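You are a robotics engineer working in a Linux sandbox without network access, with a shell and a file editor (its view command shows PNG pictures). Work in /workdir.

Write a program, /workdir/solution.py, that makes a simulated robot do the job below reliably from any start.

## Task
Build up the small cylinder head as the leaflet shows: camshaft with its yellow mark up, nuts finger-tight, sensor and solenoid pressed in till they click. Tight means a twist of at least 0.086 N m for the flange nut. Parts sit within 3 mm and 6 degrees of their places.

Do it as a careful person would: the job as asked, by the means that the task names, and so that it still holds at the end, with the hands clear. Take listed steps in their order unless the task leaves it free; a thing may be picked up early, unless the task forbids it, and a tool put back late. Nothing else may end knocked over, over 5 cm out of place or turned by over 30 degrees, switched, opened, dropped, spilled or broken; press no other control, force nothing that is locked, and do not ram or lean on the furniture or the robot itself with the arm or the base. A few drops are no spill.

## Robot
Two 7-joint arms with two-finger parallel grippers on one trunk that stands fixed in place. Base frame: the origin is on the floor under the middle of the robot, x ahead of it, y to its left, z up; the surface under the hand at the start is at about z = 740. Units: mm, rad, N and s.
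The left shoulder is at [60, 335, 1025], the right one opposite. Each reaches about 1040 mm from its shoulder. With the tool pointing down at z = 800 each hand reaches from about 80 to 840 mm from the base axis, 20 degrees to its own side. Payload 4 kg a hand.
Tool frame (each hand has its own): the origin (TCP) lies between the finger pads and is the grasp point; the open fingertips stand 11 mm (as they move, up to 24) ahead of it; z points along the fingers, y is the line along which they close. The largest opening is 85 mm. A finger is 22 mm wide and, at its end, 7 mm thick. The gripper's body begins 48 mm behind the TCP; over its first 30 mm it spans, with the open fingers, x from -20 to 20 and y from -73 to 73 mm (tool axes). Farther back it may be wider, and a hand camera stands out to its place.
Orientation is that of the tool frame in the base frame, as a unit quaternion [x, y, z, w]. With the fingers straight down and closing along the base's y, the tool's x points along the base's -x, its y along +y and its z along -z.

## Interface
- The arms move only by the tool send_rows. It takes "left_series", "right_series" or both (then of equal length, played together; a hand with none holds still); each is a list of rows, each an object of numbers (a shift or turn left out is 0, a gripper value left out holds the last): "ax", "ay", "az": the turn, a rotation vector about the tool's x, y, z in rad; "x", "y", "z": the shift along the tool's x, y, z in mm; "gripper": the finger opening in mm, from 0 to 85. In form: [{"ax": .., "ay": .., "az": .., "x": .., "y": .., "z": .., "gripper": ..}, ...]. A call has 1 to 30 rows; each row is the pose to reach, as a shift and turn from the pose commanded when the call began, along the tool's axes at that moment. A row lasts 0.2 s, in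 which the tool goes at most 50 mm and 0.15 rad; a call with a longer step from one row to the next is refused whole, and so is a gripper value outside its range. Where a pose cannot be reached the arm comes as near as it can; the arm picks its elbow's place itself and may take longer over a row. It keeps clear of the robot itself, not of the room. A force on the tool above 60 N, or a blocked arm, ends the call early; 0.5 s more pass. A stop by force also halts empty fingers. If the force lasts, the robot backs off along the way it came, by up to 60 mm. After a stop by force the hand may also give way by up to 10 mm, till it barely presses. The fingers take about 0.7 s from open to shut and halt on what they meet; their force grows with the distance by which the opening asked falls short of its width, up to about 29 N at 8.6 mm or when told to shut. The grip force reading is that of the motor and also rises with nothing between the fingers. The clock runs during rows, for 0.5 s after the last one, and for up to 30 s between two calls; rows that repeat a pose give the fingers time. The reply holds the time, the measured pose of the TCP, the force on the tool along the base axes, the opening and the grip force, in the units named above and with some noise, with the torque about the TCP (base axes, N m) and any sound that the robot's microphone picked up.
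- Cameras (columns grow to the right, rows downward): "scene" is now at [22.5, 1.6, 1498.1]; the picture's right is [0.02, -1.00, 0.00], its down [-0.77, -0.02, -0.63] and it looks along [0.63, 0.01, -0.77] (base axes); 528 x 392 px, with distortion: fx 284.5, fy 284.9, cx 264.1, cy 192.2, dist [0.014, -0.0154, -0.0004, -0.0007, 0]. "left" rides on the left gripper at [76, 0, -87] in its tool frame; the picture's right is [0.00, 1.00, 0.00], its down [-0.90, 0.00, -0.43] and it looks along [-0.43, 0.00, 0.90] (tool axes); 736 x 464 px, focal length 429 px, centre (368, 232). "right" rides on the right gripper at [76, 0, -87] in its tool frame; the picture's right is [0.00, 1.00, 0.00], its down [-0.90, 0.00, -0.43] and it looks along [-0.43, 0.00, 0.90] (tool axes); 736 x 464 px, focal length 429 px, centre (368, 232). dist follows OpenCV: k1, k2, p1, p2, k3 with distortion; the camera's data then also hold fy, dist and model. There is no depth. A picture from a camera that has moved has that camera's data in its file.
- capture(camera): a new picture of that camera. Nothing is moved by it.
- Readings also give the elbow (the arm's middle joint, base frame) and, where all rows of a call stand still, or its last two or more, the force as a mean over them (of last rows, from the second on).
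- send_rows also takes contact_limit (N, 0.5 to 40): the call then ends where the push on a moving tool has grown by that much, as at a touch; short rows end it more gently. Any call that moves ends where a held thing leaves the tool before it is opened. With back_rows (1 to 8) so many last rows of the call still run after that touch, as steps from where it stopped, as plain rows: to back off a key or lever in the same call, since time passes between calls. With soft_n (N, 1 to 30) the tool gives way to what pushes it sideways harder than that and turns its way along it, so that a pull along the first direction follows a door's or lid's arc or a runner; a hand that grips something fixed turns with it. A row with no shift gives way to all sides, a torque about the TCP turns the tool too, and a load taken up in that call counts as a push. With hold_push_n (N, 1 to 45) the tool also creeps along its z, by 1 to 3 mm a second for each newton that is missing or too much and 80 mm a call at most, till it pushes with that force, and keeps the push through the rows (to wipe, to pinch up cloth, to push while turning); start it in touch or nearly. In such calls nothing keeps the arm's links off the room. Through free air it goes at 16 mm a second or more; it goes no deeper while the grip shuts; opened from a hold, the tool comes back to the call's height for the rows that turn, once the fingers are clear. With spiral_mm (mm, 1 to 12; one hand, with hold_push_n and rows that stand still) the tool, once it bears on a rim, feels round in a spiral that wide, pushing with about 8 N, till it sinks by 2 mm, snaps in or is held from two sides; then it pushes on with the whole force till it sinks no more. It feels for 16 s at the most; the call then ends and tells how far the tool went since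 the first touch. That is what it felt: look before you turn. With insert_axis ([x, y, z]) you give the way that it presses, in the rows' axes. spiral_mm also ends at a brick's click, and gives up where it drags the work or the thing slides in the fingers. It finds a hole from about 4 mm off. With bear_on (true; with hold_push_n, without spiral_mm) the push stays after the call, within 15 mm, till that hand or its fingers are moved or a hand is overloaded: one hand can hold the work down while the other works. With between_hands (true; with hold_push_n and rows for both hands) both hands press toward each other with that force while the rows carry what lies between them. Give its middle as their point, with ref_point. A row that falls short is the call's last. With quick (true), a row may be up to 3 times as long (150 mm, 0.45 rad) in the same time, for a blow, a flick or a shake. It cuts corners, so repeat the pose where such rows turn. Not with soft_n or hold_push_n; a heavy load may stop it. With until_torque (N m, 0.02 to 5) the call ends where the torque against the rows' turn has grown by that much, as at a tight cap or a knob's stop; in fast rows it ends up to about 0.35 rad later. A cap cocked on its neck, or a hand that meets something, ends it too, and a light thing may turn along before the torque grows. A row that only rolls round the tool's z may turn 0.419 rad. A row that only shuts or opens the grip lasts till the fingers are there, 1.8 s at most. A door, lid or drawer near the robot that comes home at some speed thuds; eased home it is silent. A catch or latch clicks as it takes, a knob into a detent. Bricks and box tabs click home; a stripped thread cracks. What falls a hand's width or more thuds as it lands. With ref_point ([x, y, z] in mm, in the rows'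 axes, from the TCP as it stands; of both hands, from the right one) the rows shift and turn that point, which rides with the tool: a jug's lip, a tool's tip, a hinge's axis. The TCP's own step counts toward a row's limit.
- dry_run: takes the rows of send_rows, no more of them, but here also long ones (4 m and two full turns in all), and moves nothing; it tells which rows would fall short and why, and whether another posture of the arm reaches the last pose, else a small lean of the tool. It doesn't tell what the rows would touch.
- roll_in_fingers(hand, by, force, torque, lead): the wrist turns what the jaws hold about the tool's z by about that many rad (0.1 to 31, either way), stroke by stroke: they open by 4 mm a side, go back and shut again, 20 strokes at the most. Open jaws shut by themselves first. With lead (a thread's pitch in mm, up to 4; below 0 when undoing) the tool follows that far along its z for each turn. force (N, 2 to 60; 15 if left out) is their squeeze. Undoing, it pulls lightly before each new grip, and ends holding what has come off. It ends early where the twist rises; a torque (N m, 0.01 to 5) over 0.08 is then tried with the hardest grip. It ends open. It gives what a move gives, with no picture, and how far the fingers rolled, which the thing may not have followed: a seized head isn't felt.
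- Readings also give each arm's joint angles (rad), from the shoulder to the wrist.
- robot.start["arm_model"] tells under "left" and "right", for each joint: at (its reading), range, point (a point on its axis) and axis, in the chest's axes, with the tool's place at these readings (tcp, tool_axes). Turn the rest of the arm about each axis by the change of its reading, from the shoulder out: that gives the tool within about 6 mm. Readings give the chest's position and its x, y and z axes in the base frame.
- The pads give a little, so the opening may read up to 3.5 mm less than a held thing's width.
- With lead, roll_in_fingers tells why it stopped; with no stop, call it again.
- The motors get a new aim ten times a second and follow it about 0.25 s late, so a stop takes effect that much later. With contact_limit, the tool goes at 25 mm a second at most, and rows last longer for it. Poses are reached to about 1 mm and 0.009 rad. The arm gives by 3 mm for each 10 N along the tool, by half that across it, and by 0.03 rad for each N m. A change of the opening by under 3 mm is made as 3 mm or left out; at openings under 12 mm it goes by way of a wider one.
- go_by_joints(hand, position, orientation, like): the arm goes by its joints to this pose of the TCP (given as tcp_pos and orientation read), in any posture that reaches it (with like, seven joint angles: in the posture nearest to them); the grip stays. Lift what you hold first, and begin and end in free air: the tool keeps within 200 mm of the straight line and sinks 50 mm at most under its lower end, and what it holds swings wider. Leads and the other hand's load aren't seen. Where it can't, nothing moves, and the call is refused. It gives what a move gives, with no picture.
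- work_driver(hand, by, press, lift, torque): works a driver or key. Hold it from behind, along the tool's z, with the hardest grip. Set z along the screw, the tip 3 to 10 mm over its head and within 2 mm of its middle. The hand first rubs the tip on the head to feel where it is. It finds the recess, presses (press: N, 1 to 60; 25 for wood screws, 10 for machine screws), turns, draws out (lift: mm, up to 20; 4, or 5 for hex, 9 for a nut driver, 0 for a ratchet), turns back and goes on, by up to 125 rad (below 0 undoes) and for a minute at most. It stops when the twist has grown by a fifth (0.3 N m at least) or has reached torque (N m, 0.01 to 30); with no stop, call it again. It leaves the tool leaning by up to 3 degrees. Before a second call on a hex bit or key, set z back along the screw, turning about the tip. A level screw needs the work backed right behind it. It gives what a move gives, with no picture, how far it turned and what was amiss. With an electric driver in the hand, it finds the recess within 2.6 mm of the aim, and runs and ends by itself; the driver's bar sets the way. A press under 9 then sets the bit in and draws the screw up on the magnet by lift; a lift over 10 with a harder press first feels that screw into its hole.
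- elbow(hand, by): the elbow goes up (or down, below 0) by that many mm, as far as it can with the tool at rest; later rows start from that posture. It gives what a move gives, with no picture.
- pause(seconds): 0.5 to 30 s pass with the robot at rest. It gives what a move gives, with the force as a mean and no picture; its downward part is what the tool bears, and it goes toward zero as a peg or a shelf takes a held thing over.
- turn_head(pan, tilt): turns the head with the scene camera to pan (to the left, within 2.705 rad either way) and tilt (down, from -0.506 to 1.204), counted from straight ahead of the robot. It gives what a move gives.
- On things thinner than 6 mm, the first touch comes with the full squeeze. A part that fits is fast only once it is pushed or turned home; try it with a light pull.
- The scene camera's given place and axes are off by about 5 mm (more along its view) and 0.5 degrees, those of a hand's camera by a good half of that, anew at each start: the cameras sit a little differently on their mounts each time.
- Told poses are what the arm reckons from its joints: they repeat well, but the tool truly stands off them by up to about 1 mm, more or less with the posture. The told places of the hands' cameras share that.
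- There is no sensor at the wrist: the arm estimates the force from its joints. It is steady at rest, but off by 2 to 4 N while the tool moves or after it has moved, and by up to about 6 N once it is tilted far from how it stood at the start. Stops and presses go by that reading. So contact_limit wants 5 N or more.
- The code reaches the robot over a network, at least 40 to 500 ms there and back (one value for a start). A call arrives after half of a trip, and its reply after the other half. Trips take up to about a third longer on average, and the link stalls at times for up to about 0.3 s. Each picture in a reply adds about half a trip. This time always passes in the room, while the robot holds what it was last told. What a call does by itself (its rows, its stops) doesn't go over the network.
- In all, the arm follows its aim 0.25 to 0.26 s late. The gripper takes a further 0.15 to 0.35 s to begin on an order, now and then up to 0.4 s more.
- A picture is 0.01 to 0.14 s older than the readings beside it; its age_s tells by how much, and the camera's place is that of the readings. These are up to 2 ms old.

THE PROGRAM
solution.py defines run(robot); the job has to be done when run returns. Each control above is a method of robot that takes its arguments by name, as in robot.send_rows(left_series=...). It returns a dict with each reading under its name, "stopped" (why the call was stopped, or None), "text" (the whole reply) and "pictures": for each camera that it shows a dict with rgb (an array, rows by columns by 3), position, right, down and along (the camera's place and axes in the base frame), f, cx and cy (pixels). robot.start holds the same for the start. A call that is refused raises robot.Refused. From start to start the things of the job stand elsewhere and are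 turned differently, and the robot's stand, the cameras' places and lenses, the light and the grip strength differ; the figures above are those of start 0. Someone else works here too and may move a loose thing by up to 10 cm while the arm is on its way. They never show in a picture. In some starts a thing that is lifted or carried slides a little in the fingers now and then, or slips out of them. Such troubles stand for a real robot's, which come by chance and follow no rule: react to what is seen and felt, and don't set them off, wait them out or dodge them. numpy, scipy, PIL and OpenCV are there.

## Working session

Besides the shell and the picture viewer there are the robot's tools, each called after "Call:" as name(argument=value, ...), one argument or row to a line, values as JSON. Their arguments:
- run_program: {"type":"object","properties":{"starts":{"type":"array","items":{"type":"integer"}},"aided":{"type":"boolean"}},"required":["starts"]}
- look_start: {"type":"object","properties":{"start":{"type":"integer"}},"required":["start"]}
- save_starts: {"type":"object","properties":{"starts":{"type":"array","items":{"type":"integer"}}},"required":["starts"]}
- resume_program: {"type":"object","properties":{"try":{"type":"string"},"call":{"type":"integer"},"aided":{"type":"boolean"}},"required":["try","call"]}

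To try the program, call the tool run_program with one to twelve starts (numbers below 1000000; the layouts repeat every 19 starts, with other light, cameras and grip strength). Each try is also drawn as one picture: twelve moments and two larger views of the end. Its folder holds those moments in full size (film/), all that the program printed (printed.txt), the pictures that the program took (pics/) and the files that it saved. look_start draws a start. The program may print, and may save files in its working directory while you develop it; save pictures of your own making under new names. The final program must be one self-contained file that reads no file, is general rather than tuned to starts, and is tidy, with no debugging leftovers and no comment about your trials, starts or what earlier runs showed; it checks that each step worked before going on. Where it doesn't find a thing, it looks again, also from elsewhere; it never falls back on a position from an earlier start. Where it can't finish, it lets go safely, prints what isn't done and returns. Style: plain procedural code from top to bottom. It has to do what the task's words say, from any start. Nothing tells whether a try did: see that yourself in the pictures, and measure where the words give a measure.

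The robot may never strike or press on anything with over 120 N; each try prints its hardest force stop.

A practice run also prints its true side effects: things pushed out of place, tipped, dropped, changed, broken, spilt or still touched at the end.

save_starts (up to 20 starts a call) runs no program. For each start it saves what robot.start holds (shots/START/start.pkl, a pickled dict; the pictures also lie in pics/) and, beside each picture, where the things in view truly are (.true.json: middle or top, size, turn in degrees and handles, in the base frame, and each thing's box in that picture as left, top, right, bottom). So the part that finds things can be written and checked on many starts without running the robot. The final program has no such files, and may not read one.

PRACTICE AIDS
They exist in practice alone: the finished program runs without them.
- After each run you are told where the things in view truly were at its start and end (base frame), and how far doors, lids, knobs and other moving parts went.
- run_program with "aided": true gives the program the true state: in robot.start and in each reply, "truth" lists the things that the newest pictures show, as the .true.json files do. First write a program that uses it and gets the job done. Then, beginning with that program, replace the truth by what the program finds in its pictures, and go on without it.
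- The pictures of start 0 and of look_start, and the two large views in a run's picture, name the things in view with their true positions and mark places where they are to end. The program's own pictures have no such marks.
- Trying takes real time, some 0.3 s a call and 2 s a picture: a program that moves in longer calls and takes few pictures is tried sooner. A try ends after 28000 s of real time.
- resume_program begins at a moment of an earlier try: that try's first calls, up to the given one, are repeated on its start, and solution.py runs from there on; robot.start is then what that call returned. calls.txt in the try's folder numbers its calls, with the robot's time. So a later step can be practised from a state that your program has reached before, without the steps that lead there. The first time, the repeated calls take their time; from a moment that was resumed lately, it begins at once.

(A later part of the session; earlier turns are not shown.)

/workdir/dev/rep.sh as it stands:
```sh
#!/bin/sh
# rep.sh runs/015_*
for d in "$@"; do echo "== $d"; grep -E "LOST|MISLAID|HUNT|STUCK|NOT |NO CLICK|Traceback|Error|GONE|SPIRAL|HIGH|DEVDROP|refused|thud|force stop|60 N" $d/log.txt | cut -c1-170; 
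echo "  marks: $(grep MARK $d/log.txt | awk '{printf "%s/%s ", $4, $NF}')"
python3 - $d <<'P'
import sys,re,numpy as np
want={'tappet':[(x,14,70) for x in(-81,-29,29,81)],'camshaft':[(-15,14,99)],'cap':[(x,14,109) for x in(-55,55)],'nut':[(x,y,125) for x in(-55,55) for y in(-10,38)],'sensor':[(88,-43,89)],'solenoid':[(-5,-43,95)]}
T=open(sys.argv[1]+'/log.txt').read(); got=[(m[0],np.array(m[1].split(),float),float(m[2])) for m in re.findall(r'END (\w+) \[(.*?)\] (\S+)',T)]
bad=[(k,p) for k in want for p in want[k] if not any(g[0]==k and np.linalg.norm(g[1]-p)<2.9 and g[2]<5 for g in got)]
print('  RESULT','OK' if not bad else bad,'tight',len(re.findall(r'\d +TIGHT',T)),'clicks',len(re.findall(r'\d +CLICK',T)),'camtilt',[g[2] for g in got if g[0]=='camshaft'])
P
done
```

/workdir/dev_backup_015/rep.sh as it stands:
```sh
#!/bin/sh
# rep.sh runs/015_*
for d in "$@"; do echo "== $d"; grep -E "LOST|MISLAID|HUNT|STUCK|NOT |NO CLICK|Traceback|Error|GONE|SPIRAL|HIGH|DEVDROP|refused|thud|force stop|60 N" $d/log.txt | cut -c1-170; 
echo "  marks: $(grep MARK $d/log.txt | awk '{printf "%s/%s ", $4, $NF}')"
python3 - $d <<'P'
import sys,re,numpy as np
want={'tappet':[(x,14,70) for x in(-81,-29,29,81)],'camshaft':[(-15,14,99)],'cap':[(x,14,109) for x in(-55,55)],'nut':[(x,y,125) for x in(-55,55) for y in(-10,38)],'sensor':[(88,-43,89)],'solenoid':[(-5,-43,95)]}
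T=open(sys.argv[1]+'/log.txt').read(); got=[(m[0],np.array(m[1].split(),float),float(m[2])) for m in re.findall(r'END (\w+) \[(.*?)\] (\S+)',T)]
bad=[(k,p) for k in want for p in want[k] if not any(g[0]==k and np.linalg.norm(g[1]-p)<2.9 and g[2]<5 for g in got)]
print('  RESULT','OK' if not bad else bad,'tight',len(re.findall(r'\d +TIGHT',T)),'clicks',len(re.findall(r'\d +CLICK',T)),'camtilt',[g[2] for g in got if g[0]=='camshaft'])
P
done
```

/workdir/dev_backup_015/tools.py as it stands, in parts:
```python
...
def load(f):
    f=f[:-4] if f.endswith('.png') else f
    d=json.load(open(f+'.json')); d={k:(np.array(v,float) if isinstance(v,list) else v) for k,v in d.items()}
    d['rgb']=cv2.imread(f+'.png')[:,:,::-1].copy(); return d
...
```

Call:
run_program(
  starts=[115,116,117,118,119,120,121,122,123,124,125,126],
  aided=true,
)

```text
start 115: the program ran to its end; ended at 3304 s after 1127 calls; force stops 0; side effects: none; picture: runs/016_start115/film.png
truly, at the start (base frame, mm): small cylinder head middle [508.0, 156.0, 804.0], turned 158.0 degrees; bucket tappet middle [594.0, -18.0, 752.0], turned -108.0 degrees; bucket tappet middle [756.0, -287.0, 752.0], turned -49.0 degrees; bucket tappet middle [523.0, -101.0, 752.0], turned 60.0 degrees; bucket tappet middle [507.0, -45.0, 752.0], turned -15.0 degrees; short camshaft middle [543.0, 437.0, 785.0], turned -81.0 degrees; camshaft bearing cap middle [462.0, 347.0, 750.0], turned 149.0 degrees; camshaft bearing cap middle [332.0, 381.0, 750.0], turned -24.0 degrees; flange nut middle [703.0, 159.0, 746.0], turned -119.0 degrees; flange nut middle [477.0, -350.0, 746.0], turned 168.0 degrees; flange nut middle [827.0, -141.0, 746.0], turned -46.0 degrees; flange nut middle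 [632.0, -306.0, 746.0], turned -56.0 degrees; cam sensor middle [756.0, -20.0, 752.0], turned -92.0 degrees; oil solenoid middle [411.0, -51.0, 752.0], turned 123.0 degrees; sensor stand middle [682.0, -109.0, 755.0], turned -76.0 degrees; camshaft rest middle [545.0, 422.0, 763.0], turned -81.0 degrees
truly, at the end (base frame, mm): small cylinder head middle [410.0, 174.0, 804.0], turned 178.0 degrees; bucket tappet middle [491.0, 157.0, 810.0], turned -170.0 degrees; short camshaft middle [425.0, 160.0, 839.0], turned 178.0 degrees; camshaft bearing cap middle [465.0, 158.0, 849.0], turned 178.0 degrees; camshaft bearing cap middle [355.0, 162.0, 849.0], turned -1.0 degrees; flange nut middle [466.0, 182.0, 865.0], turned -119.0 degrees; flange nut middle [464.0, 134.0, 865.0], turned -178.0 degrees; flange nut middle [356.0, 186.0, 865.0], turned -43.0 degrees; flange nut middle [354.0, 138.0, 865.0], turned -58.0 degrees; cam sensor middle [497.0, 20.0, 752.0], turned 16.0 degrees; oil solenoid middle [417.0, 217.0, 835.0], turned 114.0 degrees; camshaft rest middle [544.0, 422.0, 763.0], turned -81.0 degrees
   0.0 DEVDROP todo {'camshaft': ['start'], 'tappet': ['head'], 'cap': ['None', 'head'], 'solenoid': ['head']}
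Stopped: the cylinder head was not found. Not done: sensor.

start 116: the program ran to its end; ended at 2742 s after 1001 calls; force stops 0; side effects: none; picture: runs/016_start116/film.png
truly, at the start (base frame, mm): small cylinder head middle [488.0, -51.0, 804.0], turned -1.0 degrees; bucket tappet middle [425.0, 173.0, 752.0], turned -100.0 degrees; bucket tappet middle [466.0, -364.0, 752.0], turned 19.0 degrees; bucket tappet middle [693.0, -231.0, 752.0], turned -156.0 degrees; bucket tappet middle [401.0, -399.0, 752.0], turned 25.0 degrees; short camshaft middle [562.0, 348.0, 785.0], turned -103.0 degrees; camshaft bearing cap middle [348.0, 342.0, 750.0], turned 19.0 degrees; camshaft bearing cap middle [479.0, 107.0, 750.0], turned -54.0 degrees; flange nut middle [547.0, -487.0, 746.0], turned 31.0 degrees; flange nut middle [534.0, -317.0, 746.0], turned -147.0 degrees; flange nut middle [737.0, -313.0, 746.0], turned 5.0 degrees; flange nut middle [566.0, -229.0, 746.0], turned -143.0 degrees; cam sensor middle [683.0, -150.0, 752.0], turned 59.0 degrees; oil solenoid middle [483.0, -251.0, 752.0], turned 141.0 degrees; sensor stand middle [621.0, -248.0, 755.0], turned -85.0 degrees; camshaft rest middle [559.0, 333.0, 763.0], turned -103.0 degrees
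truly, at the end (base frame, mm): small cylinder head middle [489.0, -51.0, 804.0], turned 0.0 degrees; bucket tappet middle [518.0, -37.0, 810.0], turned 92.0 degrees; short camshaft middle [474.0, -37.0, 839.0], turned 0.0 degrees; camshaft bearing cap middle [544.0, -37.0, 849.0], turned -1.0 degrees; camshaft bearing cap middle [434.0, -37.0, 849.0], turned 0.0 degrees; flange nut middle [434.0, -61.0, 865.0], turned 17.0 degrees; flange nut middle [434.0, -13.0, 865.0], turned -147.0 degrees; flange nut middle [544.0, -13.0, 865.0], turned -42.0 degrees; flange nut middle [544.0, -61.0, 865.0], turned -162.0 degrees; cam sensor middle [577.0, -94.0, 829.0], turned -1.0 degrees; oil solenoid middle [484.0, -94.0, 835.0], turned -29.0 degrees; camshaft rest middle [558.0, 333.0, 763.0], turned -102.0 degrees
   0.0 DEVDROP todo {'cap': ['None', 'head'], 'nut': ['None', 'None', 'None', 'head']}
The cylinder head is built up.

start 117: the program ran to its end; ended at 2248 s after 793 calls; force stops 0; side effects: none; picture: runs/016_start117/film.png
truly, at the start (base frame, mm): small cylinder head middle [511.0, 130.0, 804.0], turned -93.0 degrees; bucket tappet middle [334.0, -19.0, 752.0], turned -114.0 degrees; bucket tappet middle [302.0, -75.0, 752.0], turned -149.0 degrees; bucket tappet middle [368.0, -171.0, 752.0], turned 88.0 degrees; bucket tappet middle [390.0, 92.0, 752.0], turned 103.0 degrees; short camshaft middle [528.0, 388.0, 785.0], turned -61.0 degrees; camshaft bearing cap middle [308.0, 285.0, 750.0], turned 138.0 degrees; camshaft bearing cap middle [411.0, 179.0, 750.0], turned 1.0 degrees; flange nut middle [508.0, -56.0, 746.0], turned 105.0 degrees; flange nut middle [618.0, 36.0, 746.0], turned 128.0 degrees; flange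 nut middle [598.0, -77.0, 746.0], turned -4.0 degrees; flange nut middle [462.0, -120.0, 746.0], turned 104.0 degrees; cam sensor middle [559.0, -293.0, 752.0], turned 52.0 degrees; oil solenoid middle [385.0, -76.0, 752.0], turned 79.0 degrees; sensor stand middle [540.0, -148.0, 755.0], turned -90.0 degrees; leaflet middle [790.0, 62.0, 849.0], turned -90.0 degrees
truly, at the end (base frame, mm): small cylinder head middle [511.0, 130.0, 804.0], turned -93.0 degrees; bucket tappet middle [527.0, 158.0, 810.0], turned -86.0 degrees; bucket tappet middle [521.0, 48.0, 810.0], turned -135.0 degrees; bucket tappet middle [524.0, 100.0, 810.0], turned 89.0 degrees; bucket tappet middle [530.0, 210.0, 810.0], turned 41.0 degrees; short camshaft middle [526.0, 144.0, 839.0], turned -93.0 degrees; camshaft bearing cap middle [522.0, 74.0, 849.0], turned 87.0 degrees; camshaft bearing cap middle [528.0, 184.0, 849.0], turned 87.0 degrees; flange nut middle [552.0, 183.0, 865.0], turned 90.0 degrees; flange nut middle [504.0, 185.0, 865.0], turned 121.0 degrees; flange nut middle [547.0, 73.0, 865.0], turned -15.0 degrees; flange nut middle [499.0, 75.0, 865.0], turned 90.0 degrees; cam sensor middle [464.0, 44.0, 829.0], turned -13.0 degrees; oil solenoid middle [469.0, 137.0, 835.0], turned -100.0 degrees; camshaft rest middle [535.0, 375.0, 763.0], turned -61.0 degrees
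   0.0 DEVDROP todo {'cap': ['table'], 'nut': ['None', 'None', 'head'], 'sensor': ['head']}
The cylinder head is built up.

start 118: the program ran to its end; ended at 2575 s after 859 calls; force stops 0; side effects: none; picture: runs/016_start118/film.png
truly, at the start (base frame, mm): small cylinder head middle [524.0, 81.0, 804.0], turned -94.0 degrees; bucket tappet middle [381.0, 203.0, 752.0], turned 59.0 degrees; bucket tappet middle [288.0, -319.0, 752.0], turned -157.0 degrees; bucket tappet middle [539.0, -112.0, 752.0], turned -13.0 degrees; bucket tappet middle [363.0, -133.0, 752.0], turned 59.0 degrees; short camshaft middle [532.0, 337.0, 785.0], turned -96.0 degrees; camshaft bearing cap middle [451.0, 273.0, 750.0], turned -12.0 degrees; camshaft bearing cap middle [372.0, 69.0, 750.0], turned -127.0 degrees; flange nut middle [414.0, -449.0, 746.0], turned -48.0 degrees; flange nut middle [516.0, -302.0, 746.0], turned -143.0 degrees; flange nut middle [601.0, -98.0, 746.0], turned -165.0 degrees; flange nut middle [374.0, -26.0, 746.0], turned 101.0 degrees; cam sensor middle [637.0, -297.0, 752.0], turned -141.0 degrees; oil solenoid middle [442.0, -203.0, 752.0], turned -122.0 degrees; sensor stand middle [532.0, -215.0, 755.0], turned -99.0 degrees; camshaft rest middle [530.0, 323.0, 763.0], turned -96.0 degrees
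truly, at the end (base frame, mm): small cylinder head middle [525.0, 81.0, 804.0], turned -94.0 degrees; bucket tappet middle [545.0, 161.0, 810.0], turned -35.0 degrees; bucket tappet middle [541.0, 109.0, 810.0], turned -176.0 degrees; bucket tappet middle [533.0, -1.0, 810.0], turned 75.0 degrees; bucket tappet middle [537.0, 51.0, 810.0], turned 144.0 degrees; short camshaft middle [540.0, 95.0, 839.0], turned -94.0 degrees; camshaft bearing cap middle [543.0, 135.0, 849.0], turned -94.0 degrees; camshaft bearing cap middle [535.0, 25.0, 849.0], turned -95.0 degrees; flange nut middle [511.0, 27.0, 865.0], turned -150.0 degrees; flange nut middle [519.0, 137.0, 865.0], turned -150.0 degrees; flange nut middle [567.0, 133.0, 865.0], turned -180.0 degrees; flange nut middle [559.0, 23.0, 865.0], turned 89.0 degrees; cam sensor middle [475.0, -4.0, 829.0], turned -42.0 degrees; oil solenoid middle [482.0, 89.0, 835.0], turned 170.0 degrees; camshaft rest middle [529.0, 323.0, 763.0], turned -96.0 degrees
   0.0 DEVDROP todo {'camshaft': ['table'], 'cap': ['None', 'head']}
The cylinder head is built up.

start 119: the program ran to its end; ended at 3064 s after 999 calls; force stops 0; side effects: none; picture: runs/016_start119/film.png
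truly, at the start (base frame, mm): small cylinder head middle [542.0, 146.0, 804.0], turned -110.0 degrees; bucket tappet middle [458.0, -189.0, 752.0], turned 170.0 degrees; bucket tappet middle [359.0, -17.0, 752.0], turned 79.0 degrees; bucket tappet middle [298.0, -297.0, 752.0], turned 124.0 degrees; bucket tappet middle [418.0, -57.0, 752.0], turned 132.0 degrees; short camshaft middle [578.0, 416.0, 785.0], turned -88.0 degrees; camshaft bearing cap middle [347.0, 177.0, 750.0], turned 131.0 degrees; camshaft bearing cap middle [384.0, 413.0, 750.0], turned 129.0 degrees; flange nut middle [562.0, -84.0, 746.0], turned -107.0 degrees; flange nut middle [406.0, 183.0, 746.0], turned -162.0 degrees; flange nut middle [423.0, -5.0, 746.0], turned -97.0 degrees; cam sensor middle [395.0, -139.0, 752.0], turned 58.0 degrees; oil solenoid middle [326.0, -215.0, 752.0], turned 65.0 degrees; sensor stand middle [530.0, -168.0, 755.0], turned -94.0 degrees; camshaft rest middle [579.0, 401.0, 763.0], turned -88.0 degrees; leaflet middle [797.0, 45.0, 849.0], turned -90.0 degrees
truly, at the end (base frame, mm): small cylinder head middle [542.0, 146.0, 804.0], turned -110.0 degrees; bucket tappet middle [565.0, 168.0, 810.0], turned 162.0 degrees; short camshaft middle [561.0, 156.0, 839.0], turned -110.0 degrees; camshaft bearing cap middle [536.0, 89.0, 849.0], turned 70.0 degrees; camshaft bearing cap middle [574.0, 193.0, 849.0], turned 70.0 degrees; flange nut middle [558.0, 81.0, 865.0], turned -123.0 degrees; flange nut middle [552.0, 201.0, 865.0], turned -167.0 degrees; flange nut middle [513.0, 98.0, 865.0], turned -153.0 degrees; flange nut middle [597.0, 184.0, 865.0], turned -107.0 degrees; cam sensor middle [471.0, 79.0, 829.0], turned -167.0 degrees; oil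 solenoid middle [503.0, 166.0, 835.0], turned -159.0 degrees; camshaft rest middle [565.0, 400.0, 763.0], turned -91.0 degrees
   0.0 DEVDROP todo {'camshaft': ['table'], 'cap': ['head'], 'nut': ['None', 'None', 'head'], 'sensor': ['table']}
The cylinder head is built up.

start 120: the program ran to its end; ended at 2564 s after 842 calls; force stops 0; side effects: none; picture: runs/016_start120/film.png
truly, at the start (base frame, mm): small cylinder head middle [495.0, 105.0, 804.0], turned 96.0 degrees; bucket tappet middle [376.0, 202.0, 752.0], turned 92.0 degrees; bucket tappet middle [444.0, -269.0, 752.0], turned 164.0 degrees; bucket tappet middle [469.0, -436.0, 752.0], turned -163.0 degrees; bucket tappet middle [469.0, -199.0, 752.0], turned -51.0 degrees; short camshaft middle [511.0, 417.0, 785.0], turned -82.0 degrees; camshaft bearing cap middle [391.0, 290.0, 750.0], turned 123.0 degrees; camshaft bearing cap middle [369.0, 454.0, 750.0], turned -61.0 degrees; flange nut middle [586.0, 218.0, 746.0], turned 69.0 degrees; flange nut middle [390.0, -296.0, 746.0], turned 72.0 degrees; flange nut middle [369.0, 6.0, 746.0], turned -172.0 degrees; flange nut middle [446.0, -129.0, 746.0], turned 55.0 degrees; cam sensor middle [359.0, 120.0, 752.0], turned 15.0 degrees; oil solenoid middle [696.0, -302.0, 752.0], turned -62.0 degrees; leaflet middle [767.0, 105.0, 849.0], turned -84.0 degrees; camshaft rest middle [513.0, 402.0, 763.0], turned -82.0 degrees
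truly, at the end (base frame, mm): small cylinder head middle [495.0, 105.0, 804.0], turned 96.0 degrees; bucket tappet middle [490.0, 23.0, 810.0], turned 8.0 degrees; bucket tappet middle [473.0, 184.0, 810.0], turned -71.0 degrees; bucket tappet middle [479.0, 133.0, 810.0], turned -82.0 degrees; bucket tappet middle [485.0, 74.0, 810.0], turned -45.0 degrees; short camshaft middle [483.0, 89.0, 839.0], turned 96.0 degrees; camshaft bearing cap middle [476.0, 159.0, 849.0], turned 97.0 degrees; camshaft bearing cap middle [487.0, 49.0, 849.0], turned -84.0 degrees; flange nut middle [499.0, 161.0, 865.0], turned 54.0 degrees; flange nut middle [451.0, 156.0, 865.0], turned 64.0 degrees; flange nut middle [512.0, 52.0, 865.0], turned 175.0 degrees; flange nut middle [464.0, 46.0, 865.0], turned 40.0 degrees; cam sensor middle [528.0, 197.0, 829.0], turned 85.0 degrees; oil solenoid middle [539.0, 105.0, 835.0], turned 69.0 degrees; camshaft rest middle [512.0, 404.0, 763.0], turned -83.0 degrees
   0.0 DEVDROP todo {'camshaft': ['table'], 'nut': ['None', 'None', 'head'], 'sensor': ['table']}
The cylinder head is built up.

start 121: the program ran to its end; ended at 6080 s after 1560 calls; force stops 0; side effects: wj cam on the floor; wj cam nut2 on the floor; picture: runs/016_start121/film.png
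truly, at the start (base frame, mm): small cylinder head middle [569.0, 74.0, 804.0], turned -117.0 degrees; bucket tappet middle [498.0, -135.0, 752.0], turned 104.0 degrees; bucket tappet middle [439.0, 109.0, 752.0], turned 11.0 degrees; bucket tappet middle [685.0, -286.0, 752.0], turned -149.0 degrees; bucket tappet middle [425.0, -149.0, 752.0], turned -88.0 degrees; short camshaft middle [757.0, 350.0, 785.0], turned -91.0 degrees; camshaft bearing cap middle [520.0, 360.0, 750.0], turned 165.0 degrees; camshaft bearing cap middle [616.0, 346.0, 750.0], turned 148.0 degrees; flange nut middle [362.0, -78.0, 746.0], turned 57.0 degrees; flange nut middle [421.0, -236.0, 746.0], turned -103.0 degrees; flange nut middle [529.0, -353.0, 746.0], turned 15.0 degrees; flange nut middle [689.0, -110.0, 746.0], turned -106.0 degrees; cam sensor middle [472.0, -320.0, 752.0], turned -167.0 degrees; oil solenoid middle [715.0, 24.0, 752.0], turned -11.0 degrees; sensor stand middle [600.0, -194.0, 755.0], turned -103.0 degrees
truly, at the end (base frame, mm): small cylinder head middle [569.0, 74.0, 804.0], turned -117.0 degrees; bucket tappet middle [618.0, 140.0, 810.0], turned 28.0 degrees; bucket tappet middle [569.0, 42.0, 810.0], turned 15.0 degrees; bucket tappet middle [545.0, -5.0, 810.0], turned -161.0 degrees; bucket tappet middle [595.0, 94.0, 810.0], turned -101.0 degrees; short camshaft middle [237.0, 439.0, 18.0], turned 148.0 degrees; camshaft bearing cap middle [520.0, 360.0, 750.0], turned 165.0 degrees; camshaft bearing cap middle [616.0, 346.0, 750.0], turned 148.0 degrees; flange nut middle [362.0, -78.0, 746.0], turned 57.0 degrees; flange nut middle [421.0, -236.0, 746.0], turned -103.0 degrees; flange nut middle [-59.0, -1380.0, 8.0], turned -137.0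 degrees; cam sensor middle [436.0, -331.0, 752.0], turned 141.0 degrees; oil solenoid middle [760.0, -14.0, 752.0], turned 169.0 degrees
   0.0 DEVDROP todo {'camshaft': ['head'], 'tappet': ['None', 'head'], 'nut': ['None', 'head']}
Stopped: no camshaft was found. Not done: camshaft, cap, nut, solenoid, sensor.

start 122: the program ran to its end; ended at 4650 s after 1379 calls; force stops 0; side effects: none; picture: runs/016_start122/film.png
truly, at the start (base frame, mm): small cylinder head middle [628.0, 49.0, 804.0], turned 111.0 degrees; bucket tappet middle [517.0, -77.0, 752.0], turned -89.0 degrees; bucket tappet middle [735.0, -88.0, 752.0], turned 16.0 degrees; bucket tappet middle [695.0, -376.0, 752.0], turned 170.0 degrees; bucket tappet middle [628.0, -183.0, 752.0], turned -174.0 degrees; short camshaft middle [582.0, 309.0, 785.0], turned -76.0 degrees; camshaft bearing cap middle [484.0, 407.0, 750.0], turned 177.0 degrees; camshaft bearing cap middle [431.0, 124.0, 750.0], turned -53.0 degrees; flange nut middle [618.0, -128.0, 746.0], turned -158.0 degrees; flange nut middle [574.0, -149.0, 746.0], turned 102.0 degrees; flange nut middle [535.0, -161.0, 746.0], turned -147.0 degrees; flange nut middle [688.0, -258.0, 746.0], turned -34.0 degrees; cam sensor middle [843.0, -220.0, 752.0], turned -59.0 degrees; oil solenoid middle [694.0, -475.0, 752.0], turned -165.0 degrees; camshaft rest middle [585.0, 294.0, 763.0], turned -76.0 degrees; sensor stand middle [762.0, -239.0, 755.0], turned -76.0 degrees
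truly, at the end (base frame, mm): small cylinder head middle [629.0, 49.0, 804.0], turned 111.0 degrees; bucket tappet middle [587.0, 120.0, 810.0], turned -24.0 degrees; bucket tappet middle [626.0, 17.0, 810.0], turned -109.0 degrees; short camshaft middle [621.0, 30.0, 839.0], turned 111.0 degrees; camshaft bearing cap middle [635.0, -8.0, 849.0], turned 111.0 degrees; camshaft bearing cap middle [596.0, 95.0, 849.0], turned -69.0 degrees; flange nut middle [657.0, 1.0, 865.0], turned -171.0 degrees; flange nut middle [574.0, 87.0, 865.0], turned 85.0 degrees; flange nut middle [618.0, 104.0, 865.0], turned -155.0 degrees; flange nut middle [613.0, -16.0, 865.0], turned -49.0 degrees; cam sensor middle [638.0, 146.0, 829.0], turned 122.0 degrees; oil solenoid middle [671.0, 60.0, 835.0], turned 167.0 degrees
   0.0 DEVDROP todo {'camshaft': ['table'], 'nut': ['None', 'end'], 'sensor': ['head']}
The cylinder head is built up.

start 123: the program ran to its end; ended at 3235 s after 1140 calls; force stops 0; side effects: none; picture: runs/016_start123/film.png
truly, at the start (base frame, mm): small cylinder head middle [502.0, 241.0, 804.0], turned 99.0 degrees; bucket tappet middle [534.0, 4.0, 752.0], turned -175.0 degrees; bucket tappet middle [810.0, -8.0, 752.0], turned 71.0 degrees; bucket tappet middle [787.0, -256.0, 752.0], turned -2.0 degrees; bucket tappet middle [681.0, -222.0, 752.0], turned -133.0 degrees; short camshaft middle [647.0, 341.0, 785.0], turned -90.0 degrees; camshaft bearing cap middle [698.0, 195.0, 750.0], turned 129.0 degrees; camshaft bearing cap middle [454.0, 400.0, 750.0], turned -74.0 degrees; flange nut middle [650.0, 132.0, 746.0], turned 68.0 degrees; flange nut middle [606.0, 23.0, 746.0], turned 155.0 degrees; flange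 nut middle [554.0, -91.0, 746.0], turned 79.0 degrees; flange nut middle [493.0, -95.0, 746.0], turned -157.0 degrees; cam sensor middle [544.0, -223.0, 752.0], turned 122.0 degrees; oil solenoid middle [574.0, -135.0, 752.0], turned 105.0 degrees; camshaft rest middle [647.0, 326.0, 763.0], turned -90.0 degrees
truly, at the end (base frame, mm): small cylinder head middle [491.0, 241.0, 804.0], turned 97.0 degrees; bucket tappet middle [487.0, 158.0, 810.0], turned 71.0 degrees; bucket tappet middle [474.0, 268.0, 810.0], turned -57.0 degrees; bucket tappet middle [481.0, 210.0, 810.0], turned -131.0 degrees; short camshaft middle [479.0, 224.0, 839.0], turned 97.0 degrees; camshaft bearing cap middle [484.0, 184.0, 849.0], turned 96.0 degrees; camshaft bearing cap middle [471.0, 294.0, 849.0], turned -83.0 degrees; flange nut middle [507.0, 187.0, 865.0], turned 56.0 degrees; flange nut middle [460.0, 182.0, 865.0], turned 146.0 degrees; flange nut middle [495.0, 296.0, 865.0], turned 70.0 degrees; flange nut middle [447.0, 291.0, 865.0], turned -154.0 degrees; cam sensor middle [524.0, 333.0, 829.0], turned 174.0 degrees; oil solenoid middle [535.0, 240.0, 835.0], turned -28.0 degrees
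   0.0 DEVDROP todo {'tappet': ['None', 'None', 'None', 'end'], 'cap': ['None', 'end'], 'nut': ['None', 'None', 'None', 'head'], 'sensor': ['head']}
The cylinder head is built up.

start 124: the program ran to its end; ended at 2896 s after 992 calls; force stops 0; side effects: none; picture: runs/016_start124/film.png
truly, at the start (base frame, mm): small cylinder head middle [556.0, 127.0, 804.0], turned 177.0 degrees; bucket tappet middle [544.0, -166.0, 752.0], turned 127.0 degrees; bucket tappet middle [791.0, -140.0, 752.0], turned 169.0 degrees; bucket tappet middle [702.0, -126.0, 752.0], turned -9.0 degrees; bucket tappet middle [453.0, -86.0, 752.0], turned 150.0 degrees; short camshaft middle [605.0, 454.0, 785.0], turned -82.0 degrees; camshaft bearing cap middle [561.0, 255.0, 750.0], turned 90.0 degrees; camshaft bearing cap middle [467.0, 376.0, 750.0], turned -175.0 degrees; flange nut middle [553.0, -258.0, 746.0], turned 47.0 degrees; flange nut middle [504.0, 1.0, 746.0], turned 129.0 degrees; flange nut middle [374.0, -200.0, 746.0], turned 52.0 degrees; flange nut middle [357.0, -97.0, 746.0], turned -171.0 degrees; cam sensor middle [418.0, -277.0, 752.0], turned -160.0 degrees; oil solenoid middle [573.0, -91.0, 752.0], turned -148.0 degrees; sensor stand middle [618.0, -156.0, 755.0], turned -90.0 degrees; camshaft rest middle [608.0, 439.0, 763.0], turned -82.0 degrees
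truly, at the end (base frame, mm): small cylinder head middle [556.0, 127.0, 804.0], turned 177.0 degrees; bucket tappet middle [585.0, 112.0, 810.0], turned 151.0 degrees; short camshaft middle [571.0, 112.0, 839.0], turned 177.0 degrees; camshaft bearing cap middle [500.0, 115.0, 849.0], turned 177.0 degrees; camshaft bearing cap middle [610.0, 110.0, 849.0], turned 177.0 degrees; flange nut middle [499.0, 92.0, 865.0], turned 31.0 degrees; flange nut middle [611.0, 134.0, 865.0], turned 91.0 degrees; flange nut middle [501.0, 140.0, 865.0], turned 45.0 degrees; flange nut middle [609.0, 87.0, 865.0], turned -177.0 degrees; cam sensor middle [470.0, 174.0, 829.0], turned 20.0 degrees; oil solenoid middle [563.0, 170.0, 835.0], turned 82.0 degrees; camshaft rest middle [607.0, 439.0, 763.0], turned -82.0 degrees
   0.0 DEVDROP todo {'tappet': ['end'], 'nut': ['head'], 'solenoid': ['head']}
The cylinder head is built up.

start 125: the program ran to its end; ended at 3521 s after 1002 calls; force stops 0; side effects: none; picture: runs/016_start125/film.png
truly, at the start (base frame, mm): small cylinder head middle [495.0, -17.0, 804.0], turned -80.0 degrees; bucket tappet middle [353.0, 184.0, 752.0], turned 160.0 degrees; bucket tappet middle [536.0, -350.0, 752.0], turned -90.0 degrees; bucket tappet middle [625.0, -262.0, 752.0], turned 31.0 degrees; bucket tappet middle [464.0, -407.0, 752.0], turned -46.0 degrees; short camshaft middle [405.0, 339.0, 785.0], turned -119.0 degrees; camshaft bearing cap middle [356.0, 51.0, 750.0], turned 29.0 degrees; camshaft bearing cap middle [586.0, 157.0, 750.0], turned 96.0 degrees; flange nut middle [487.0, -306.0, 746.0], turned 155.0 degrees; flange nut middle [405.0, -337.0, 746.0], turned 47.0 degrees; flange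 nut middle [431.0, -266.0, 746.0], turned -147.0 degrees; flange nut middle [586.0, -422.0, 746.0], turned 77.0 degrees; cam sensor middle [304.0, -100.0, 752.0], turned 110.0 degrees; oil solenoid middle [511.0, -514.0, 752.0], turned -24.0 degrees; leaflet middle [794.0, 49.0, 849.0], turned -85.0 degrees; sensor stand middle [560.0, -243.0, 755.0], turned -86.0 degrees
truly, at the end (base frame, mm): small cylinder head middle [495.0, -17.0, 804.0], turned -80.0 degrees; bucket tappet middle [495.0, 65.0, 810.0], turned 127.0 degrees; bucket tappet middle [504.0, 14.0, 810.0], turned -51.0 degrees; bucket tappet middle [514.0, -43.0, 810.0], turned 87.0 degrees; short camshaft middle [507.0, 0.0, 839.0], turned -80.0 degrees; camshaft bearing cap middle [500.0, 39.0, 849.0], turned 100.0 degrees; camshaft bearing cap middle [519.0, -69.0, 849.0], turned 100.0 degrees; flange nut middle [542.0, -65.0, 865.0], turned 147.0 degrees; flange nut middle [495.0, -73.0, 865.0], turned 43.0 degrees; flange nut middle [476.0, 35.0, 865.0], turned -169.0 degrees; flange nut middle [523.0, 44.0, 865.0], turned 58.0 degrees; cam sensor middle [468.0, -111.0, 829.0], turned -48.0 degrees; oil solenoid middle [452.0, -20.0, 835.0], turned -136.0 degrees; camshaft rest middle [397.0, 326.0, 763.0], turned -119.0 degrees
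   0.0 DEVDROP todo {'camshaft': ['table'], 'nut': ['None', 'end'], 'sensor': ['head']}
The cylinder head is built up.

start 126: the program ran to its end; ended at 2664 s after 943 calls; force stops 0; side effects: none; picture: runs/016_start126/film.png
truly, at the start (base frame, mm): small cylinder head middle [613.0, 90.0, 804.0], turned 80.0 degrees; bucket tappet middle [481.0, -166.0, 752.0], turned -120.0 degrees; bucket tappet middle [364.0, -88.0, 752.0], turned 116.0 degrees; bucket tappet middle [595.0, -300.0, 752.0], turned -115.0 degrees; bucket tappet middle [449.0, -83.0, 752.0], turned -11.0 degrees; short camshaft middle [721.0, 417.0, 785.0], turned -103.0 degrees; camshaft bearing cap middle [685.0, 255.0, 750.0], turned -106.0 degrees; camshaft bearing cap middle [537.0, 406.0, 750.0], turned 13.0 degrees; flange nut middle [648.0, -80.0, 746.0], turned 92.0 degrees; flange nut middle [527.0, 171.0, 746.0], turned 170.0 degrees; flange nut middle [420.0, -182.0, 746.0], turned 109.0 degrees; flange nut middle [332.0, -241.0, 746.0], turned -3.0 degrees; cam sensor middle [399.0, 17.0, 752.0], turned 124.0 degrees; oil solenoid middle [490.0, 114.0, 752.0], turned 53.0 degrees; sensor stand middle [577.0, -156.0, 755.0], turned -104.0 degrees; camshaft rest middle [717.0, 402.0, 763.0], turned -103.0 degrees
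truly, at the end (base frame, mm): small cylinder head middle [614.0, 90.0, 804.0], turned 80.0 degrees; bucket tappet middle [595.0, 64.0, 810.0], turned -146.0 degrees; bucket tappet middle [586.0, 13.0, 810.0], turned -135.0 degrees; bucket tappet middle [606.0, 121.0, 810.0], turned 24.0 degrees; short camshaft middle [597.0, 78.0, 839.0], turned 80.0 degrees; camshaft bearing cap middle [590.0, 38.0, 849.0], turned -100.0 degrees; camshaft bearing cap middle [610.0, 147.0, 849.0], turned 80.0 degrees; flange nut middle [634.0, 142.0, 865.0], turned 83.0 degrees; flange nut middle [586.0, 151.0, 865.0], turned -169.0 degrees; flange nut middle [567.0, 43.0, 865.0], turned 99.0 degrees; flange nut middle [614.0, 34.0, 865.0], turned -7.0 degrees; cam sensor middle [672.0, 169.0, 829.0], turned 9.0 degrees; oil solenoid middle [655.0, 77.0, 835.0], turned -40.0 degrees
   0.0 DEVDROP todo {'camshaft': ['table'], 'tappet': ['None', 'None', 'None', 'table'], 'cap': ['table'], 'nut': ['None', 'end']}
The cylinder head is built up.
```

```bash
cd /workdir; cat > dev/moved.py <<'E'
import pickle,sys,numpy as np
L=pickle.load(open(sys.argv[1]+'/shots.pkl','rb'))
for name in sys.argv[2:]:
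    last=None
    for i,s in enumerate(L):
        for t in s['truth'] or []:
            if name in t['name']:
                if last is None or np.linalg.norm(np.subtract(t['centre'],last))>3: print(name,'shot',i,'t',round(s['time']),'prev',round(pt) if last else 0,t['centre'],t['yaw'],t['tilt']); last=t['centre']
                pt=s['time']
E
python3 dev/moved.py runs/016_start115 'cylinder head'; python3 dev/moved.py runs/016_start123 'cylinder head'; python3 dev/moved.py runs/016_start121 'short cam' 'cam sensor' solenoid; dev/rep.sh runs/016_start121 | grep -v refused | head -24 | cut -c1-160
```

```text
cylinder head shot 0 t 19 prev 0 [508.0, 156.0, 804.0] 158.0 0
cylinder head shot 203 t 3235 prev 3224 [410.0, 174.0, 804.0] 178.0 0
cylinder head shot 0 t 18 prev 0 [502.0, 241.0, 804.0] 99.0 0
cylinder head shot 29 t 243 prev 233 [490.0, 240.0, 804.0] 96.0 0
short cam shot 0 t 20 prev 0 [757.0, 350.0, 785.0] -91.0 0
short cam shot 113 t 1302 prev 1289 [756.0, 350.0, 830.0] -91.0 0
short cam shot 114 t 1321 prev 1302 [704.0, 16.0, 758.0] -130.0 170
short cam shot 121 t 1470 prev 1425 [408.0, 7.0, 855.0] -112.0 90
short cam shot 126 t 1559 prev 1512 [523.0, -88.0, 772.0] -41.0 75
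short cam shot 170 t 2250 prev 2208 [456.0, 79.0, 758.0] -97.0 171
short cam shot 182 t 2444 prev 2420 [447.0, 100.0, 758.0] -98.0 171
short cam shot 194 t 2657 prev 2610 [498.0, -204.0, 758.0] 122.0 170
short cam shot 231 t 3238 prev 3193 [557.0, -377.0, 758.0] 124.0 170
short cam shot 290 t 4126 prev 4076 [637.0, -275.0, 758.0] 172.0 170
short cam shot 318 t 4565 prev 4529 [234.0, 435.0, 18.0] 147.0 174
short cam shot 319 t 4574 prev 4565 [237.0, 439.0, 18.0] 148.0 170
cam sensor shot 0 t 20 prev 0 [472.0, -320.0, 752.0] -167.0 93
cam sensor shot 231 t 3238 prev 3193 [436.0, -331.0, 752.0] 141.0 93
solenoid shot 0 t 20 prev 0 [715.0, 24.0, 752.0] -11.0 92
solenoid shot 114 t 1321 prev 1302 [760.0, -14.0, 752.0] 169.0 92
== runs/016_start121
 185.4 DEVDROP tappet 24 28 <[618.81 138.5 851.01] [-117.08 0.01 0.03]>
 189.6 LOST tappet p=[618.5 137.4 874.3] F=[0.7 -0.4 1.1] T=[0.01 -0.08 0.13] gap=38.4 gf=0.0 j7=-1.552
 191.2 MISLAID tappet [618.63 137.8 846.84]
 242.0    HUNT tappet [603.6 139.53 815.23] 76 4 -> [619.1 139.12 819.79] [0.78 -0.36 0.51] 0.42 true [621 139 820] tilt 123
 295.6    HUNT tappet [569.46 72.75 815.21] 76 4 -> [611.43 64.67 808.89] [0.78 -0.39 0.48] 0.38 true [621 139 820] tilt 123
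 350.4    HUNT tappet [535.32 5.97 815.19] 76 4 -> [485.35 15.28 804.19] [0.9 -0.43 -0.01] 0.35 true [545 -5 810] tilt 0
 407.0    HUNT tappet [754.46 334.47 762.2] 76 4 -> [749.59 384.29 787.72] [-0.98 -0.01 -0.18] 0.3 true [621 139 820] tilt 123
 462.2    HUNT tappet [600.01 -196.12 755.33] 76 4 -> [597.68 -230.38 747.68] [0.64 -0.15 -0.75] 0.26 true [498 -135 752] tilt 0
 525.0    HUNT tappet [588.07 -152.94 752] 21 4 -> [591.41 -172.15 755.77] [0.98 -0.19 -0.07] 0.18 true [498 -135 752] tilt 0
 587.9    HUNT tappet [574.79 -240.22 752] 21 4 -> [586.39 -228.39 752.08] [-0.3 0.45 -0.84] 0.18 true [498 -135 752] tilt 0
 638.5    HUNT tappet [608.29 -142.11 752] 21 4 -> [603.42 -160.68 753.91] [-0.57 0.21 -0.8] 0.16 true [498 -135 752] tilt 0
 815.2 MISLAID tappet [419.71 50.22 759.36]
 861.9    HUNT tappet [420.69 42.4 752] 21 4 -> [421.15 43.45 755.37] [-0.46 0.89 0.04] 0.38 true [422 42 755] tilt 90
 904.2    NOT CLEAR
 904.2 NOT TAKEN
 904.2 MISLAID tappet [421.15 43.45 755.37]
 952.6    HUNT tappet [417.91 38.46 752.01] 21 4 -> [421.38 42.99 755.19] [-0.48 0.87 0.02] 0.39 true [422 42 755] tilt 90
1032.2 MISLAID tappet [710.45 -259.91 754.88]
1078.4    HUNT tappet [708.63 -261.44 752.02] 21 4 -> [708.92 -261.14 752] [-0 0 1] 0.5 true [709 -260 752] tilt 0
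1307.5 DEVDROP camshaft 23 29 <[613.9 61.02 893.91] [16.05 -89.9 48.85]>
1311.8 LOST camshaft p=[582.4 73.8 908.5] F=[0.5 -0.6 0.4] T=[0.19 0.1 0.04] gap=33.6 gf=0.1 j7=-1.74
1313.3 MISLAID camshaft [586.6 81.89 893.83]
1361.4    HUNT camshaft [704.88 16.5 752] 21 4 -> [702.38 15.71 758.43] [-0.64 -0.77 -0.02] 0.56 true [704 16 758] tilt 170
```

```bash
cd /workdir/dev; wc -l s*.py devlib.py; cat build.sh; ls /workdir/runs | tail -30
```

```text
   219 s1_shapes.py
   285 s2_sight.py
   219 s3_find.py
   128 s3_hunt.py
   165 s4_motion.py
   350 s5_plan.py
   182 s6_look.py
   355 s7_handle.py
   106 s8_main.py
    45 devlib.py
  2054 total
#!/bin/sh
# build.sh [extra main file]
cd /workdir/dev; cat s[0-9]_*.py devlib.py $1 > ../solution.py; python3 -m py_compile ../solution.py
013_start109
013_start111
014_start103
014_start108
014_start109
014_start111
015_start100
015_start101
015_start102
015_start104
015_start105
015_start106
015_start107
015_start110
015_start112
015_start113
015_start114
015_start206
016_start115
016_start116
016_start117
016_start118
016_start119
016_start120
016_start121
016_start122
016_start123
016_start124
016_start125
016_start126
```

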